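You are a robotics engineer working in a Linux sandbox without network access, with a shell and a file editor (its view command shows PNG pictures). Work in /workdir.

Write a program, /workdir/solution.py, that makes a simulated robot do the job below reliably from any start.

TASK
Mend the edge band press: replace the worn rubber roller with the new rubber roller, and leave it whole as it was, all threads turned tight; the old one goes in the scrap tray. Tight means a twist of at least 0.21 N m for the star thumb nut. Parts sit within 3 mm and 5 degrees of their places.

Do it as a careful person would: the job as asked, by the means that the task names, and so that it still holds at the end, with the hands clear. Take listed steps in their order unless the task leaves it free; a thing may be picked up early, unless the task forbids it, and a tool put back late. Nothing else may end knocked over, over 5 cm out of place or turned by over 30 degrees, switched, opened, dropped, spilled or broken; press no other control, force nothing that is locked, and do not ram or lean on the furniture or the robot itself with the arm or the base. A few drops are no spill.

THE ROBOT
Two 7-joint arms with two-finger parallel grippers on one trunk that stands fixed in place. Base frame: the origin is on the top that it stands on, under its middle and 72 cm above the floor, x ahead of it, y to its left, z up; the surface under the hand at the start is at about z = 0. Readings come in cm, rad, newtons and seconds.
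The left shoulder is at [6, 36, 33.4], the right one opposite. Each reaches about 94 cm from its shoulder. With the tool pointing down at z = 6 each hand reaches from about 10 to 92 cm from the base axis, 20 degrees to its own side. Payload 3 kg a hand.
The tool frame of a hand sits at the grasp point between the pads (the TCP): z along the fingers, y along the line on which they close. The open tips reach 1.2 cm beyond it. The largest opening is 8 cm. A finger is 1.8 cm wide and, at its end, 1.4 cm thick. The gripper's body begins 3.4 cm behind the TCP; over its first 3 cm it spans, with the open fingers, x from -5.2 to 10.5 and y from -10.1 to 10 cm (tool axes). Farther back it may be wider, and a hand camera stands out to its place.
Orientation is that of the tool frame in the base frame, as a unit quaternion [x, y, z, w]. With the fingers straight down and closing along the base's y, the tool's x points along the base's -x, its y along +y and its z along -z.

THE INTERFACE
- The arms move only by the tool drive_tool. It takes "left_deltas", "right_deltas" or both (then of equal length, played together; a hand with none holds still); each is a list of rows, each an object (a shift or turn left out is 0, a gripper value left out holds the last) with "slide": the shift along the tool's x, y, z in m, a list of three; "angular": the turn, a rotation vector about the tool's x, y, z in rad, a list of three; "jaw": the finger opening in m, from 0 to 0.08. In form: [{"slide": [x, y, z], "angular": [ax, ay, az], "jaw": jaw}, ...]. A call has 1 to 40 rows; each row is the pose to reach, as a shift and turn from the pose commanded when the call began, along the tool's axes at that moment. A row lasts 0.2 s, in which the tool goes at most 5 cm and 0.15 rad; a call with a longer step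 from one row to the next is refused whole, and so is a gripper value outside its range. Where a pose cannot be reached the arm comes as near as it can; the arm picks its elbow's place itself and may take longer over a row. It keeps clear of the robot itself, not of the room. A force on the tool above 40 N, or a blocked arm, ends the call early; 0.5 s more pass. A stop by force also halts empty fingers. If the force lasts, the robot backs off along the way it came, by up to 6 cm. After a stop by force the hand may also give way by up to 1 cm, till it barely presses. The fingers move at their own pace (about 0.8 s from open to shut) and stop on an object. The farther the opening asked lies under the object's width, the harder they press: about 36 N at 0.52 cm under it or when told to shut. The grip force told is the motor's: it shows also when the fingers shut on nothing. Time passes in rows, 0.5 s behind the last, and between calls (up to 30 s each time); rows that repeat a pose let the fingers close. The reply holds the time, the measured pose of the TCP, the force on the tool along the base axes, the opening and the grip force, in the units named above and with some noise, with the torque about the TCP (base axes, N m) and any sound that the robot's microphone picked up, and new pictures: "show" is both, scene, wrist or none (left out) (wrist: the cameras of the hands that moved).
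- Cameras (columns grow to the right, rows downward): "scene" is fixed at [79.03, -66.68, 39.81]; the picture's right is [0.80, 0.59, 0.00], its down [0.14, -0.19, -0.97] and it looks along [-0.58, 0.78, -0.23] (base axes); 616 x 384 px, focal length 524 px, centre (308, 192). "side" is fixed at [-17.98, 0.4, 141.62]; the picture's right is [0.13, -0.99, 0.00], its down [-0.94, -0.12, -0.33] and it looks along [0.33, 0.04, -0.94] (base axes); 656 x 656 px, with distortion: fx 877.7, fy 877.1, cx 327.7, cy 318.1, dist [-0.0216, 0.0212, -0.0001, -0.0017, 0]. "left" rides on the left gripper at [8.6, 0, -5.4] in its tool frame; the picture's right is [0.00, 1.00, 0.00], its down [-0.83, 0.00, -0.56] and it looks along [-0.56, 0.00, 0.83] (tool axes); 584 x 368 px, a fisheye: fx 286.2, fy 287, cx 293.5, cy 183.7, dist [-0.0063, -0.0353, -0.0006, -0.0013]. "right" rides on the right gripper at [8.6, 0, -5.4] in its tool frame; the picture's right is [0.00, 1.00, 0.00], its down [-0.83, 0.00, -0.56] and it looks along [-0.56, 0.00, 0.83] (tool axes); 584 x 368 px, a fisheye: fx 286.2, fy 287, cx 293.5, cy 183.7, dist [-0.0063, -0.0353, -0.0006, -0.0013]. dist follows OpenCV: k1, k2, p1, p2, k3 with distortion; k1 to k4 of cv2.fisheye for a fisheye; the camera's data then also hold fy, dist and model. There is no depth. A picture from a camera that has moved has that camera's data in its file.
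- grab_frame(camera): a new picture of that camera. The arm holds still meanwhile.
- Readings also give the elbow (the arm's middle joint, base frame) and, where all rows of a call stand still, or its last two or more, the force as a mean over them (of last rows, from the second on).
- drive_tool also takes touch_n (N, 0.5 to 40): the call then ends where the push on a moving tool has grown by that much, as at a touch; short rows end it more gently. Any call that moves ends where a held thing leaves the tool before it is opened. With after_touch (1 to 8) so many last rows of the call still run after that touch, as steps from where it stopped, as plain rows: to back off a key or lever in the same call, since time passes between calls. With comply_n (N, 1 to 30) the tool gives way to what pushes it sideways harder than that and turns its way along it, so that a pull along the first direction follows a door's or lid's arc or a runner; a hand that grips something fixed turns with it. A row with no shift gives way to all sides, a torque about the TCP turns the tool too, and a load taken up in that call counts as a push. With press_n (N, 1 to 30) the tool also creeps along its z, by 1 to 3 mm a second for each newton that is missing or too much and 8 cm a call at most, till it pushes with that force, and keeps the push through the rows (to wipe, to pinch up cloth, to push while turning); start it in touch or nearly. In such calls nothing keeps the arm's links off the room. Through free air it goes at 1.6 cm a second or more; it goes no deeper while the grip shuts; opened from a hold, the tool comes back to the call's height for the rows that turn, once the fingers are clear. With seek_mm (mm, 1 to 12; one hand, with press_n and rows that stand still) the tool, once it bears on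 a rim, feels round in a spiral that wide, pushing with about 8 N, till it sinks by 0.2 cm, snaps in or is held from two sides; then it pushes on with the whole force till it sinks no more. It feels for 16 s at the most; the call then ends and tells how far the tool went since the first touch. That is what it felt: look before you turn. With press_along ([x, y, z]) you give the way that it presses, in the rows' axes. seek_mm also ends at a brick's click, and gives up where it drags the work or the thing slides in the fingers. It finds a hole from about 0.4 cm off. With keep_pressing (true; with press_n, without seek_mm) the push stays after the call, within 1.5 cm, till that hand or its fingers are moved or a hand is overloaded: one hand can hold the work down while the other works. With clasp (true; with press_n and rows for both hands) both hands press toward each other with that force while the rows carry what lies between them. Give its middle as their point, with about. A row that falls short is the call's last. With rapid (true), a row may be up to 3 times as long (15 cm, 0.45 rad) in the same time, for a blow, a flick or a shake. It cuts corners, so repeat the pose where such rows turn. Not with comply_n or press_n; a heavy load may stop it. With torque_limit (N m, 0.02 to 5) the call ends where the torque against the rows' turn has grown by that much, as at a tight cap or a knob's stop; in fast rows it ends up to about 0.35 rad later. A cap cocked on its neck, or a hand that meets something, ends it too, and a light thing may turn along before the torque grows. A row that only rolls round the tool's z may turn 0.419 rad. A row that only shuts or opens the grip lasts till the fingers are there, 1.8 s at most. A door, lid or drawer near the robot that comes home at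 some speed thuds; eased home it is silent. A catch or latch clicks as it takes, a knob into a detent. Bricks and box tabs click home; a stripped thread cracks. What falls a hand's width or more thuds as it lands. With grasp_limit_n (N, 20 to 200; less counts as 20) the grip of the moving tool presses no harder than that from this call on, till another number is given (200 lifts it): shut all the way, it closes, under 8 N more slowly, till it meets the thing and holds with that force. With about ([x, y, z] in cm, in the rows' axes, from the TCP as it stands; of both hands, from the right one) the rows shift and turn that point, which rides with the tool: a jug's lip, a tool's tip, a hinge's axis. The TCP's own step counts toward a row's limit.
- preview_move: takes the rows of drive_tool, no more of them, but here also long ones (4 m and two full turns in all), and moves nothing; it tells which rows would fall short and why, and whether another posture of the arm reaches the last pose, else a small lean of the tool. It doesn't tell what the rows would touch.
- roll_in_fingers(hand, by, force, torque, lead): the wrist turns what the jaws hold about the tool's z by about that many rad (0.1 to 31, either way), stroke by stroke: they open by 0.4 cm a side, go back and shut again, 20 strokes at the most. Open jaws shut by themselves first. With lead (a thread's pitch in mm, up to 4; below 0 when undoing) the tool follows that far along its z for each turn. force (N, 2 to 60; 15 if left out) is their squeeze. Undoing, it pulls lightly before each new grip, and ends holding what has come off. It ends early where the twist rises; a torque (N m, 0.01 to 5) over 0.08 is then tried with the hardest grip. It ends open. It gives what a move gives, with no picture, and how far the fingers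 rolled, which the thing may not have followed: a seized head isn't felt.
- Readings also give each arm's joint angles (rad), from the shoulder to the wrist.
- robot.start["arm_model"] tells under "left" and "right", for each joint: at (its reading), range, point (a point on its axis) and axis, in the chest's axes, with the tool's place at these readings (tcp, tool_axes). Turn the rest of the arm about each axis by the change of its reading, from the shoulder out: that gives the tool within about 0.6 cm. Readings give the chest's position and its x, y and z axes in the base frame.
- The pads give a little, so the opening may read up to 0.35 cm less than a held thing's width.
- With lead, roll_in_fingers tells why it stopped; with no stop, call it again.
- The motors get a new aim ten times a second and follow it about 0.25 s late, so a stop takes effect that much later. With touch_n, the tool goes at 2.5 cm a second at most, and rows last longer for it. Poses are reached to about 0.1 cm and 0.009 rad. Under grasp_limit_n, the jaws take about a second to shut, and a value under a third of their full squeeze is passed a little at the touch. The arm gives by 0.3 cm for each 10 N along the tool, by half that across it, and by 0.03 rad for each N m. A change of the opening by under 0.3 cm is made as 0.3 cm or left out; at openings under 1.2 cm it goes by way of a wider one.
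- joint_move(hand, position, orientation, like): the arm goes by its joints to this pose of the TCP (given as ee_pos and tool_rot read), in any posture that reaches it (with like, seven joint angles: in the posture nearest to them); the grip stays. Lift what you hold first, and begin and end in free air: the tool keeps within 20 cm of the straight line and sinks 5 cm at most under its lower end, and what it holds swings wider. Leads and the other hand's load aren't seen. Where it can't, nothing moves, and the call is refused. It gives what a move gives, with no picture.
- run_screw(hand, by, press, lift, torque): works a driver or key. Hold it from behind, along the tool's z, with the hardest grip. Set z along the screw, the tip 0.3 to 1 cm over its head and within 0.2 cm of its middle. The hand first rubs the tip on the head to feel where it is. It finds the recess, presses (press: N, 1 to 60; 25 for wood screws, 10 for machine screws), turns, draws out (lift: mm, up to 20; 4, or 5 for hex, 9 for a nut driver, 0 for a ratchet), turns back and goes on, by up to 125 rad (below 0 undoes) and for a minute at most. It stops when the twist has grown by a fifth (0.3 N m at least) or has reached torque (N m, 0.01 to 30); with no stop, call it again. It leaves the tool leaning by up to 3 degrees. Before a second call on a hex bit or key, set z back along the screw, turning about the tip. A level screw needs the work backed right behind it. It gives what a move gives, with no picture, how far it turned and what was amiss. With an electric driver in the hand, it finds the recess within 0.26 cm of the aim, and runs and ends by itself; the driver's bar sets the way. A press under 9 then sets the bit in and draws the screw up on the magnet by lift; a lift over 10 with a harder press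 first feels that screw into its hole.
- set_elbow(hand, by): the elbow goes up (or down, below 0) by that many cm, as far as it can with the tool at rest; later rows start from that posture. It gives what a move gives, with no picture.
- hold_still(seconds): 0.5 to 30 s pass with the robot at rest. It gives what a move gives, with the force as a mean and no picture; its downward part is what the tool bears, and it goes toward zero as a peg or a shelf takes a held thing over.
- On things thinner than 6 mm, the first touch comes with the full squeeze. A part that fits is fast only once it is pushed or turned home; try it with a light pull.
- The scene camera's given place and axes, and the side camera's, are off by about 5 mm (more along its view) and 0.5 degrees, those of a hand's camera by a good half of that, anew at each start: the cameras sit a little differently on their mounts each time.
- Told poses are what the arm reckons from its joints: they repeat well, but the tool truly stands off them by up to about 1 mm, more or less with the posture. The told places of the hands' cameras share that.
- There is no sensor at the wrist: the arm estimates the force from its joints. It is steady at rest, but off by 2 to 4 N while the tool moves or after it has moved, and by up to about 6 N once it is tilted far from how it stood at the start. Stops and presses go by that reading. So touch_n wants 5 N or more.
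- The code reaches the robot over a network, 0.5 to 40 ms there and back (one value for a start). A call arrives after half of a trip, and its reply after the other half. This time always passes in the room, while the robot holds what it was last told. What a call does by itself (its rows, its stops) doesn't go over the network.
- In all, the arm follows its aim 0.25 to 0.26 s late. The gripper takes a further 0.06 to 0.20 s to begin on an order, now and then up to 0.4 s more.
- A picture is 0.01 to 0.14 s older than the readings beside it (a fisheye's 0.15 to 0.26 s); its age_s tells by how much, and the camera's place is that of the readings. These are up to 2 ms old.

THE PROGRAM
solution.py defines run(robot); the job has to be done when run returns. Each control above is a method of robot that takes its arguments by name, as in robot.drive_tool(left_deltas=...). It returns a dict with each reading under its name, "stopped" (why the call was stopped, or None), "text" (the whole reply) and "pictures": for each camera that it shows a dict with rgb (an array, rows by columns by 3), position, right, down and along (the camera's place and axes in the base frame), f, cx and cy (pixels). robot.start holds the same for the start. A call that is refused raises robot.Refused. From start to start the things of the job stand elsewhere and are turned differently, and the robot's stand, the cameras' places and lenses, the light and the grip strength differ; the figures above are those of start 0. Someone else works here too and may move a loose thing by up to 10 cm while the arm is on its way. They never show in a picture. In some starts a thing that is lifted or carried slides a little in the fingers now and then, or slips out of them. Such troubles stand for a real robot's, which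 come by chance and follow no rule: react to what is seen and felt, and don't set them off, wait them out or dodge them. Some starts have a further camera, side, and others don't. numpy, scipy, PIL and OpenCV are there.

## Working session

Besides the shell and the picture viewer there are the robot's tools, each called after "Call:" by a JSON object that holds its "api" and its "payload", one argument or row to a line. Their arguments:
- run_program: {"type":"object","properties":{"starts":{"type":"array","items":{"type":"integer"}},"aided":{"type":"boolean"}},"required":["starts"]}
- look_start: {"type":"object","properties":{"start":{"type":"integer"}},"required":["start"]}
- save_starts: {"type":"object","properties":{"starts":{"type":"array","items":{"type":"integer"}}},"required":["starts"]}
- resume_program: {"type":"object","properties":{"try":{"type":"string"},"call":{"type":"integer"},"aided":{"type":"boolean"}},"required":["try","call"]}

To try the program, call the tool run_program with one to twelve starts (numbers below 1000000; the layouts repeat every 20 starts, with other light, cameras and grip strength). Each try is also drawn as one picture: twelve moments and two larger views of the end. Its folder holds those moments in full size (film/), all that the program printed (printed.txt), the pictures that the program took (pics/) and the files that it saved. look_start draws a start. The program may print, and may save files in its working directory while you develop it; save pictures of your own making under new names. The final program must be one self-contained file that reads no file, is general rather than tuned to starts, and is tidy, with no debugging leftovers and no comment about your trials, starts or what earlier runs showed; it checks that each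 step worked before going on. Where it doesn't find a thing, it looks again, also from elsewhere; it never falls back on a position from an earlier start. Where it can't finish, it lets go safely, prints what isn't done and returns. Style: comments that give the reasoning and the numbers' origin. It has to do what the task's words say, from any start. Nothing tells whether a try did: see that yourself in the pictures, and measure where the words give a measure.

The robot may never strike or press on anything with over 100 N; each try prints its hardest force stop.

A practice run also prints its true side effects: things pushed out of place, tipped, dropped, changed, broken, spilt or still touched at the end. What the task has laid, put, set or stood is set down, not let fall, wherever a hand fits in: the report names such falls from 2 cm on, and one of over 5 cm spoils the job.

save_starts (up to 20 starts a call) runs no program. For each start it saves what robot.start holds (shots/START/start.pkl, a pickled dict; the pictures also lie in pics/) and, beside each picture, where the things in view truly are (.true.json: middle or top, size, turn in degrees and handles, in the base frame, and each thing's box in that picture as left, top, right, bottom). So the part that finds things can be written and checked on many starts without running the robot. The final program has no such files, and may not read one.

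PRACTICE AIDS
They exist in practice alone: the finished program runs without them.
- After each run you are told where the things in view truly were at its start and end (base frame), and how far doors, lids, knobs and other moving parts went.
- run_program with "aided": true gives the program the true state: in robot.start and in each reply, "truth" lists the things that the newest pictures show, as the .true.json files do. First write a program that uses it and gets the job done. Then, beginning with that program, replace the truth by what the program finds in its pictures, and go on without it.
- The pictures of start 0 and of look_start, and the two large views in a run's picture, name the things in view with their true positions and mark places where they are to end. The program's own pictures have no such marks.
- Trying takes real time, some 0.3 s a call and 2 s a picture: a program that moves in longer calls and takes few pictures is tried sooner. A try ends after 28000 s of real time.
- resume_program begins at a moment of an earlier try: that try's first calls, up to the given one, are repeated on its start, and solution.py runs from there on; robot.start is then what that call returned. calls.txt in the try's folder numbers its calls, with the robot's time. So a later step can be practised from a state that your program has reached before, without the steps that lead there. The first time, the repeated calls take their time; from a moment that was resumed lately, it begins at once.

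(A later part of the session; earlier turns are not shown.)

Call:
{"api": "run_program", "payload": {
  "starts": [90,91,92,93,94,95,96,97,98,99],
  "aided": true
}}

```text
start 90: the program ran to its end; ended at 1142 s after 597 calls; force stops 0; side effects: none; picture: runs/029_start90/film.png
truly, at the start (base frame, cm): steel roller middle [27.9, 18.0, 6.8], turned -90.0 degrees; steel roller middle [27.9, 8.0, 6.8], turned -90.0 degrees; new rubber roller middle [22.8, -9.0, 3.8], turned -108.0 degrees; brass collar middle [27.9, 13.0, 8.8], turned -90.0 degrees; roller yoke middle [27.9, 13.0, 9.8], turned -90.0 degrees; finger guard middle [27.9, 13.0, 12.3], turned -90.0 degrees; star thumb nut middle [27.9, 22.8, 13.6], turned -90.0 degrees; star thumb nut middle [27.9, 3.2, 13.6], turned -90.0 degrees; worn rubber roller middle [27.9, 13.0, 6.2], turned -90.0 degrees; scrap top [28.9, -19.0, 2.2], turned -90.0 degrees; press leaflet middle [64.4, 35.5, 13.3], turned -90.0 degrees; lid middle [81.0, 11.0, 23.6], turned 70.0 degrees; hinge leaflet middle [64.4, -9.5, 13.3], turned -90.0 degrees; white spirit bottle middle [81.0, 11.0, 12.2], turned 70.0 degrees; press job board middle [36.9, 13.0, 1.9], turned -90.0 degrees
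truly, at the end (base frame, cm): steel roller middle [28.0, 18.0, 6.8], turned -90.0 degrees; steel roller middle [27.9, 8.0, 6.8], turned -90.0 degrees; new rubber roller middle [28.0, 13.0, 6.2], turned -88.0 degrees; brass collar middle [28.0, 13.0, 8.8], turned -74.0 degrees; roller yoke middle [28.0, 13.0, 9.8], turned -90.0 degrees; spacer sleeve middle [27.9, 3.1, 11.1], turned -19.0 degrees; finger guard middle [28.0, 13.0, 12.3], turned -90.0 degrees; star thumb nut middle [28.0, 22.8, 13.6], turned -70.0 degrees; star thumb nut middle [27.9, 3.2, 13.6], turned -115.0 degrees; worn rubber roller middle [29.2, -19.1, 4.2], turned -112.0 degrees; scrap top [29.0, -19.0, 2.2], turned -90.0 degrees
1 messages; last: The press is mended, and the worn roller is in the scrap tray.

start 91: the program ran to its end; ended at 1167 s after 625 calls; force stops 0; side effects: none; picture: runs/029_start91/film.png
truly, at the start (base frame, cm): steel roller middle [27.9, 18.0, 6.8], turned -90.0 degrees; steel roller middle [27.9, 8.0, 6.8], turned -90.0 degrees; new rubber roller middle [29.9, -4.7, 3.8], turned -95.0 degrees; brass collar middle [27.9, 13.0, 8.8], turned -90.0 degrees; roller yoke middle [27.9, 13.0, 9.8], turned -90.0 degrees; spacer sleeve middle [27.9, 22.8, 11.1], turned -90.0 degrees; spacer sleeve middle [27.9, 3.2, 11.1], turned -90.0 degrees; finger guard middle [27.9, 13.0, 12.3], turned -90.0 degrees; star thumb nut middle [27.9, 22.8, 13.6], turned -90.0 degrees; star thumb nut middle [27.9, 3.2, 13.6], turned -90.0 degrees; worn rubber roller middle [27.9, 13.0, 6.2], turned -90.0 degrees; scrap top [28.9, -19.0, 2.2], turned -90.0 degrees; press leaflet middle [64.4, 35.5, 13.3], turned -90.0 degrees; hinge leaflet middle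 [64.4, -9.5, 13.3], turned -90.0 degrees; lid middle [81.0, 11.0, 23.6], turned 70.0 degrees; white spirit bottle middle [81.0, 11.0, 12.2], turned 70.0 degrees
truly, at the end (base frame, cm): steel roller middle [27.9, 18.0, 6.8], turned -90.0 degrees; steel roller middle [27.9, 8.0, 6.8], turned -90.0 degrees; new rubber roller middle [27.9, 13.0, 6.2], turned -76.0 degrees; brass collar middle [27.9, 12.9, 8.8], turned 71.0 degrees; roller yoke middle [27.9, 13.0, 9.8], turned -90.0 degrees; spacer sleeve middle [27.9, 22.7, 11.1], turned -61.0 degrees; spacer sleeve middle [27.9, 3.1, 11.1], turned -50.0 degrees; finger guard middle [28.0, 13.0, 12.3], turned -90.0 degrees; star thumb nut middle [27.9, 22.8, 13.6], turned 1.0 degrees; star thumb nut middle [27.9, 3.2, 13.6], turned 3.0 degrees; worn rubber roller middle [29.1, -19.1, 4.2], turned -90.0 degrees; scrap top [28.9, -19.1, 2.2], turned -90.0 degrees
1 messages; last: The press is mended, and the worn roller is in the scrap tray.

start 92: the program ran to its end; ended at 1211 s after 662 calls; force stops 0; side effects: none; picture: runs/029_start92/film.png
truly, at the start (base frame, cm): steel roller middle [27.9, 18.0, 6.8], turned -90.0 degrees; steel roller middle [27.9, 8.0, 6.8], turned -90.0 degrees; new rubber roller middle [33.3, -4.7, 3.8], turned 143.0 degrees; brass collar middle [27.9, 13.0, 8.8], turned -90.0 degrees; roller yoke middle [27.9, 13.0, 9.8], turned -90.0 degrees; finger guard middle [27.9, 13.0, 12.3], turned -90.0 degrees; star thumb nut middle [27.9, 22.8, 13.6], turned -90.0 degrees; star thumb nut middle [27.9, 3.2, 13.6], turned -90.0 degrees; worn rubber roller middle [27.9, 13.0, 6.2], turned -90.0 degrees; scrap top [28.9, -19.0, 2.2], turned -90.0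 degrees; lid middle [81.0, 11.0, 23.6], turned 70.0 degrees; press leaflet middle [64.4, 35.5, 13.3], turned -90.0 degrees; hinge leaflet middle [64.4, -9.5, 13.3], turned -90.0 degrees; white spirit bottle middle [81.0, 11.0, 12.2], turned 70.0 degrees
truly, at the end (base frame, cm): steel roller middle [27.8, 18.0, 6.8], turned -90.0 degrees; steel roller middle [27.8, 8.0, 6.8], turned -90.0 degrees; new rubber roller middle [27.8, 13.0, 6.2], turned 122.0 degrees; roller yoke middle [27.8, 13.0, 9.8], turned -90.0 degrees; spacer sleeve middle [27.8, 3.2, 11.1], turned -92.0 degrees; finger guard middle [27.8, 13.0, 12.3], turned -90.0 degrees; star thumb nut middle [27.8, 22.8, 13.6], turned 116.0 degrees; star thumb nut middle [27.8, 3.2, 13.6], turned -103.0 degrees; worn rubber roller middle [28.9, -19.4, 4.2], turned -90.0 degrees; scrap top [28.9, -19.0, 2.2], turned -90.0 degrees
2 messages; last: The press is mended, and the worn roller is in the scrap tray.

start 93: the program ran to its end; ended at 1082 s after 609 calls; force stops 0; side effects: none; picture: runs/029_start93/film.png
truly, at the start (base frame, cm): steel roller middle [27.9, 28.0, 6.8], turned -90.0 degrees; steel roller middle [27.9, 18.0, 6.8], turned -90.0 degrees; new rubber roller middle [37.1, 18.8, 3.8], turned -66.0 degrees; brass collar middle [27.9, 23.0, 8.8], turned -90.0 degrees; roller yoke middle [27.9, 23.0, 9.8], turned -90.0 degrees; spacer sleeve middle [27.9, 32.8, 11.1], turned -90.0 degrees; spacer sleeve middle [27.9, 13.2, 11.1], turned -90.0 degrees; finger guard middle [27.9, 23.0, 12.3], turned -90.0 degrees; star thumb nut middle [27.9, 32.8, 13.6], turned -90.0 degrees; star thumb nut middle [27.9, 13.2, 13.6], turned -90.0 degrees; worn rubber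 roller middle [27.9, 23.0, 6.2], turned -90.0 degrees; scrap top [28.9, -9.0, 2.2], turned -90.0 degrees; hinge leaflet middle [64.4, 0.5, 13.3], turned -90.0 degrees; lid middle [81.0, 21.0, 23.6], turned 70.0 degrees; press leaflet middle [64.4, 45.5, 13.3], turned -90.0 degrees; press base middle [27.4, 23.0, 7.8], turned -90.0 degrees
truly, at the end (base frame, cm): steel roller middle [27.9, 28.0, 6.8], turned -90.0 degrees; steel roller middle [27.9, 18.0, 6.8], turned -90.0 degrees; new rubber roller middle [27.9, 23.0, 6.2], turned -97.0 degrees; brass collar middle [27.9, 23.0, 8.8], turned -61.0 degrees; roller yoke middle [27.9, 23.0, 9.8], turned -90.0 degrees; spacer sleeve middle [27.9, 32.8, 11.1], turned -57.0 degrees; spacer sleeve middle [27.9, 13.2, 11.1], turned -50.0 degrees; finger guard middle [27.9, 23.0, 12.3], turned -91.0 degrees; star thumb nut middle [27.9, 32.8, 13.6], turned -36.0 degrees; star thumb nut middle [27.9, 13.2, 13.6], turned -17.0 degrees; worn rubber roller middle [28.9, -8.8, 4.2], turned -120.0 degrees; scrap top [28.9, -9.0, 2.2], turned -90.0 degrees; lid middle [81.0, 21.0, 23.6], turned 70.0 degrees
1 messages; last: The press is mended, and the worn roller is in the scrap tray.

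start 94: the program ran to its end; ended at 1143 s after 623 calls; force stops 0; side effects: none; picture: runs/029_start94/film.png
truly, at the start (base frame, cm): steel roller middle [27.9, 18.0, 6.8], turned -90.0 degrees; steel roller middle [27.9, 8.0, 6.8], turned -90.0 degrees; new rubber roller middle [28.2, -3.7, 3.8], turned -73.0 degrees; roller yoke middle [27.9, 13.0, 9.8], turned -90.0 degrees; finger guard middle [27.9, 13.0, 12.3], turned -90.0 degrees; star thumb nut middle [27.9, 22.8, 13.6], turned -90.0 degrees; star thumb nut middle [27.9, 3.2, 13.6], turned -90.0 degrees; worn rubber roller middle [27.9, 13.0, 6.2], turned -90.0 degrees; scrap top [28.9, -19.0, 2.2], turned -90.0 degrees; press leaflet middle [64.7, 37.4, 13.3], turned -90.0 degrees; hinge leaflet middle [64.4, -9.5, 13.3], turned -90.0 degrees; press job board middle [36.9, 13.0, 1.9], turned -90.0 degrees; press base middle [27.4, 13.0, 7.8], turned -90.0 degrees; lid middle [81.0, 11.0, 23.6], turned 70.0 degrees
truly, at the end (base frame, cm): steel roller middle [27.9, 18.0, 6.8], turned -90.0 degrees; steel roller middle [27.9, 8.0, 6.8], turned -90.0 degrees; new rubber roller middle [27.9, 13.0, 6.2], turned -65.0 degrees; roller yoke middle [27.9, 13.0, 9.8], turned -90.0 degrees; spacer sleeve middle [28.0, 3.2, 11.1], turned -19.0 degrees; finger guard middle [27.9, 13.1, 12.3], turned -90.0 degrees; star thumb nut middle [27.9, 22.8, 13.6], turned 36.0 degrees; star thumb nut middle [27.9, 3.2, 13.6], turned -110.0 degrees; worn rubber roller middle [29.3, -19.1, 4.2], turned -89.0 degrees; scrap top [28.9, -19.0, 2.2], turned -90.0 degrees
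2 messages; last: The press is mended, and the worn roller is in the scrap tray.

start 95: the program ran to its end; ended at 1109 s after 598 calls; force stops 0; side effects: none; picture: runs/029_start95/film.png
truly, at the start (base frame, cm): steel roller middle [27.9, 18.0, 6.8], turned -90.0 degrees; steel roller middle [27.9, 8.0, 6.8], turned -90.0 degrees; new rubber roller middle [36.3, -3.7, 3.8], turned -101.0 degrees; brass collar middle [27.9, 13.0, 8.8], turned -90.0 degrees; roller yoke middle [27.9, 13.0, 9.8], turned -90.0 degrees; spacer sleeve middle [27.9, 3.2, 11.1], turned -90.0 degrees; finger guard middle [27.9, 13.0, 12.3], turned -90.0 degrees; star thumb nut middle [27.9, 22.8, 13.6], turned -90.0 degrees; star thumb nut middle [27.9, 3.2, 13.6], turned -90.0 degrees; worn rubber roller middle [27.9, 13.0, 6.2], turned -90.0 degrees; scrap top [28.9, -19.0, 2.2], turned -90.0 degrees; hinge leaflet middle [64.4, -9.5, 13.3], turned -90.0 degrees; lid middle [81.0, 11.0, 23.6], turned 70.0 degrees; press leaflet middle [64.4, 35.5, 13.3], turned -90.0 degrees; white spirit bottle middle [81.0, 11.0, 12.2], turned 70.0 degrees; scrap tray middle [28.9, -19.0, 3.6], turned -90.0 degrees
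truly, at the end (base frame, cm): steel roller middle [27.9, 18.0, 6.8], turned -90.0 degrees; steel roller middle [27.9, 8.0, 6.8], turned -90.0 degrees; new rubber roller middle [27.9, 13.0, 6.2], turned -81.0 degrees; brass collar middle [28.0, 13.0, 8.8], turned -70.0 degrees; roller yoke middle [28.0, 13.1, 9.8], turned -90.0 degrees; spacer sleeve middle [28.0, 3.2, 11.1], turned -51.0 degrees; finger guard middle [28.0, 13.0, 12.3], turned -90.0 degrees; star thumb nut middle [27.9, 22.8, 13.6], turned 127.0 degrees; star thumb nut middle [27.9, 3.2, 13.6], turned -17.0 degrees; worn rubber roller middle [29.2, -18.9, 4.2], turned -80.0 degrees; scrap top [28.9, -19.0, 2.2], turned -90.0 degrees
1 messages; last: The press is mended, and the worn roller is in the scrap tray.

start 96: the program ran to its end; ended at 1118 s after 599 calls; force stops 0; side effects: none; picture: runs/029_start96/film.png
truly, at the start (base frame, cm): steel roller middle [27.9, 18.0, 6.8], turned -90.0 degrees; steel roller middle [27.9, 8.0, 6.8], turned -90.0 degrees; new rubber roller middle [30.6, -5.4, 3.8], turned 41.0 degrees; brass collar middle [27.9, 13.0, 8.8], turned -90.0 degrees; roller yoke middle [27.9, 13.0, 9.8], turned -90.0 degrees; finger guard middle [27.9, 13.0, 12.3], turned -90.0 degrees; star thumb nut middle [27.9, 22.8, 13.6], turned -90.0 degrees; star thumb nut middle [27.9, 3.2, 13.6], turned -90.0 degrees; worn rubber roller middle [27.9, 13.0, 6.2], turned -90.0 degrees; scrap top [28.9, -19.0, 2.2], turned -90.0 degrees; press leaflet middle [64.4, 35.5, 13.3], turned -90.0 degrees; hinge leaflet middle [64.4, -9.5, 13.3], turned -90.0 degrees; lid middle [81.0, 11.0, 23.6], turned 70.0 degrees; press job board middle [36.9, 13.0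, 1.9], turned -90.0 degrees; scrap tray middle [28.9, -19.0, 3.6], turned -90.0 degrees; press base middle [27.4, 13.0, 7.8], turned -90.0 degrees
truly, at the end (base frame, cm): steel roller middle [27.9, 17.9, 6.8], turned -90.0 degrees; steel roller middle [27.9, 8.0, 6.8], turned -90.0 degrees; new rubber roller middle [27.9, 12.9, 6.2], turned 21.0 degrees; brass collar middle [27.9, 12.9, 8.8], turned -90.0 degrees; roller yoke middle [28.0, 13.0, 9.8], turned -90.0 degrees; spacer sleeve middle [27.8, 3.2, 11.1], turned -19.0 degrees; finger guard middle [28.0, 12.9, 12.3], turned -90.0 degrees; star thumb nut middle [27.9, 22.7, 13.6], turned 33.0 degrees; star thumb nut middle [27.9, 3.1, 13.6], turned -113.0 degrees; worn rubber roller middle [29.2, -19.2, 4.2], turned -120.0 degrees; scrap top [28.9, -19.1, 2.2], turned -90.0 degrees
1 messages; last: The press is mended, and the worn roller is in the scrap tray.

start 97: the program ran to its end; ended at 1182 s after 643 calls; force stops 1, the hardest at 40 N; side effects: none; picture: runs/029_start97/film.png
truly, at the start (base frame, cm): steel roller middle [27.9, 8.0, 6.8], turned -90.0 degrees; steel roller middle [27.9, -2.0, 6.8], turned -90.0 degrees; new rubber roller middle [34.1, -18.3, 3.8], turned -110.0 degrees; brass collar middle [27.9, 3.0, 8.8], turned -90.0 degrees; roller yoke middle [27.9, 3.0, 9.8], turned -90.0 degrees; spacer sleeve middle [27.9, -6.8, 11.1], turned -90.0 degrees; finger guard middle [27.9, 3.0, 12.3], turned -90.0 degrees; star thumb nut middle [27.9, 12.8, 13.6], turned -90.0 degrees; star thumb nut middle [27.9, -6.8, 13.6], turned -90.0 degrees; worn rubber roller middle [27.9, 3.0, 6.2], turned -90.0 degrees; scrap top [21.1, -22.6, 2.2], turned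 146.0 degrees; press leaflet middle [64.4, 25.5, 13.3], turned -90.0 degrees; hinge leaflet middle [64.4, -19.5, 13.3], turned -90.0 degrees; lid middle [81.0, 1.0, 23.6], turned 70.0 degrees; white spirit bottle middle [81.0, 1.0, 12.2], turned 70.0 degrees; press job board middle [36.9, 3.0, 1.9], turned -90.0 degrees
truly, at the end (base frame, cm): steel roller middle [27.9, 7.9, 6.8], turned -90.0 degrees; steel roller middle [27.8, -2.1, 6.8], turned -90.0 degrees; new rubber roller middle [27.9, 3.0, 6.2], turned -90.0 degrees; brass collar middle [27.8, 2.9, 8.8], turned 68.0 degrees; roller yoke middle [27.9, 3.0, 9.8], turned -90.0 degrees; spacer sleeve middle [27.8, -6.9, 11.1], turned -119.0 degrees; finger guard middle [27.8, 2.9, 12.3], turned -91.0 degrees; star thumb nut middle [27.9, 12.7, 13.6], turned -49.0 degrees; star thumb nut middle [27.8, -6.9, 13.6], turned 13.0 degrees; worn rubber roller middle [20.9, -22.6, 4.2], turned -140.0 degrees; scrap top [21.1, -22.7, 2.2], turned 146.0 degrees
3 messages; last: The press is mended, and the worn roller is in the scrap tray.

start 98: the program ran to its end; ended at 1174 s after 648 calls; force stops 0; side effects: none; picture: runs/029_start98/film.png
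truly, at the start (base frame, cm): steel roller middle [27.9, 18.0, 6.8], turned -90.0 degrees; steel roller middle [27.9, 8.0, 6.8], turned -90.0 degrees; new rubber roller middle [27.8, -3.2, 3.8], turned 88.0 degrees; brass collar middle [27.9, 13.0, 8.8], turned -90.0 degrees; roller yoke middle [27.9, 13.0, 9.8], turned -90.0 degrees; finger guard middle [27.9, 13.0, 12.3], turned -90.0 degrees; star thumb nut middle [27.9, 22.8, 13.6], turned -90.0 degrees; star thumb nut middle [27.9, 3.2, 13.6], turned -90.0 degrees; worn rubber roller middle [27.9, 13.0, 6.2], turned -90.0 degrees; scrap top [28.9, -19.0, 2.2], turned -90.0 degrees; press leaflet middle [64.4, 35.5, 13.3], turned -90.0 degrees; hinge leaflet middle [64.4, -9.5, 13.3], turned -90.0 degrees; lid middle [81.0, 11.0, 23.6], turned 70.0 degrees; press job board middle [36.9, 13.0, 1.9], turned -90.0 degrees; press base middle [27.4, 13.0, 7.8], turned -90.0 degrees; scrap tray middle [28.9, -19.0, 3.6], turned -90.0 degrees
truly, at the end (base frame, cm): steel roller middle [27.9, 18.0, 6.8], turned -90.0 degrees; steel roller middle [27.9, 8.0, 6.8], turned -90.0 degrees; new rubber roller middle [27.9, 13.0, 6.2], turned 68.0 degrees; brass collar middle [27.9, 13.0, 8.8], turned 124.0 degrees; roller yoke middle [27.8, 13.0, 9.8], turned -90.0 degrees; spacer sleeve middle [27.9, 3.2, 11.1], turned -34.0 degrees; finger guard middle [27.9, 12.9, 12.3], turned -90.0 degrees; star thumb nut middle [27.9, 22.8, 13.6], turned -115.0 degrees; star thumb nut middle [27.9, 3.2, 13.6], turned -134.0 degrees; worn rubber roller middle [29.2, -19.2, 4.2], turned -70.0 degrees; scrap top [29.0, -19.1, 2.2], turned -90.0 degrees
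2 messages; last: The press is mended, and the worn roller is in the scrap tray.

start 99: the program ran to its end; ended at 1249 s after 711 calls; force stops 0; side effects: none; picture: runs/029_start99/film.png
truly, at the start (base frame, cm): steel roller middle [27.9, 18.0, 6.8], turned -90.0 degrees; steel roller middle [27.9, 8.0, 6.8], turned -90.0 degrees; new rubber roller middle [15.9, -12.2, 2.1], turned -92.0 degrees; brass collar middle [27.9, 13.0, 8.8], turned -90.0 degrees; roller yoke middle [27.9, 13.0, 9.8], turned -90.0 degrees; spacer sleeve middle [27.9, 22.8, 11.1], turned -90.0 degrees; spacer sleeve middle [27.9, 3.2, 11.1], turned -90.0 degrees; finger guard middle [27.9, 13.0, 12.3], turned -90.0 degrees; star thumb nut middle [27.9, 22.8, 13.6], turned -90.0 degrees; star thumb nut middle [27.9, 3.2, 13.6], turned -90.0 degrees; worn rubber roller middle [27.9, 13.0, 6.2], turned -90.0 degrees; scrap top [28.9, -19.0, 2.2], turned -90.0 degrees; hinge leaflet middle [64.4, -9.5, 13.3], turned -90.0 degrees; lid middle [81.0, 11.0, 23.6], turned 70.0 degrees; press leaflet middle [64.4, 35.5, 13.3], turned -90.0 degrees; press job board middle [36.9, 13.0, 1.9], turned -90.0 degrees
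truly, at the end (base frame, cm): steel roller middle [27.9, 18.0, 6.8], turned -90.0 degrees; steel roller middle [27.9, 8.0, 6.8], turned -90.0 degrees; new rubber roller middle [27.9, 13.0, 6.2], turned -55.0 degrees; brass collar middle [27.9, 13.0, 8.8], turned -60.0 degrees; roller yoke middle [28.0, 13.1, 9.8], turned -90.0 degrees; spacer sleeve middle [27.9, 22.8, 11.1], turned -10.0 degrees; spacer sleeve middle [27.9, 3.2, 11.1], turned -61.0 degrees; finger guard middle [27.9, 13.1, 12.3], turned -90.0 degrees; star thumb nut middle [27.9, 22.8, 13.6], turned -7.0 degrees; star thumb nut middle [27.9, 3.2, 13.6], turned -34.0 degrees; worn rubber roller middle [28.8, -18.9, 4.2], turned -89.0 degrees; scrap top [28.9, -19.0, 2.2], turned -90.0 degrees
2 messages; last: The press is mended, and the worn roller is in the scrap tray.
```

```bash
cd /workdir; ls; wc -l src/*.py; cat dev/build.sh; awk 'length>110 {print FILENAME": "FNR}' src/*.py; ls runs | tail -15
```

```text
dev
pics
runs
shots
solution.py
src
start0
tools_truth.py
  415 src/a_geometry.py
  268 src/b_vision.py
  320 src/c_arm.py
  380 src/d_workplace.py
  569 src/e_job.py
 1952 total
#!/bin/sh
# build.sh [dev [extra.py]]
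cd /workdir; cat src/*.py > solution.py
[ "$1" = dev ] && cat dev/hook.py $2 >> solution.py
python -c "import runpy,os; os.chdir('/tmp'); runpy.run_path('/workdir/solution.py')" && wc -l solution.py
028_start83
028_start84
028_start85
028_start86
028_start87
029_start90
029_start91
029_start92
029_start93
029_start94
029_start95
029_start96
029_start97
029_start98
029_start99
```

```bash
cd /workdir; cat dev/st.sh; cat dev/st2.sh; grep -n -i "force\b.*stop\|stopped" runs/029_start97/log.txt | grep -v "stopped=None\|stopped None" | cut -c1-220 | head -20
```

```text
#!/bin/sh
# st.sh NNN : notable lines of a batch
for d in /workdir/runs/$1_start*; do echo "== $(basename $d) $(grep -c . $d/log.txt) lines, $(grep -o ' t[0-9]* ' $d/log.txt | tail -1)"; grep -E "^(SAY|DROP|DRAGGED|HANDED|FEELYOKE|Traceback)" $d/log.txt | grep -v "slipped out.*XX" | cut -c1-${2:-110} | sed 's/SAY Trying again, as /  ~/' | uniq -c | sed 's/^ *1 //'; done
#!/bin/sh
# st2.sh NNN : each drop with what was seen next
for d in /workdir/runs/$1_start*; do echo "== $(basename $d)"; python - $d/log.txt <<'PY'
import sys,re
out='';step=''
for l in open(sys.argv[1]):
    if l.startswith('STEP'):
        if out: print(step,out)
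        out='';step=' '.join(l.split()[3:5])[:16]+':'; on=False
    elif l.startswith('DROP'): out+=' D%s'%l.split()[-1].strip('[]'); on=True
    elif l.startswith('SAY Try'):
        if not ('slipped' in l and re.search(r' D[\d.]+$',out)): out+=' <'+l[21:60].strip()+'>'; on=True
    elif l.startswith('SAY'): out+=' '+l[4:70].strip()
    elif l.startswith('DRAGGED'): out+=' drag'
    elif l.startswith('FEELYOKE') and on: out+=' feel:'+''.join(x[0] for x in l.split()[1:3])
    elif l.startswith('EXAM') and on:
        m=re.search(r'EXAM (\w+).* (True|False) (\w+) .*lean (\d+).*TRUE., \[.*?, ([\d.]+)\], (\d+),.*array\(\[(.*)\]\)',l)
        if m:
            e=sum(float(x)**2 for x in m[7].split(','))**.5
            out+=' '+(m[1][:2]+':' if m[1] not in step and m[1][:4] not in step else '')+(m[3][0] if m[2]=='True' else '?')+('' if abs((int(m[4])-int(m[6])+90)%180-90)<20 else f'({m[4]}/{m[6]})')+('' if e<0.5 else '!%.1f'%e)
        else: out+=' ??'
if out: print(step,out)
PY
done
```

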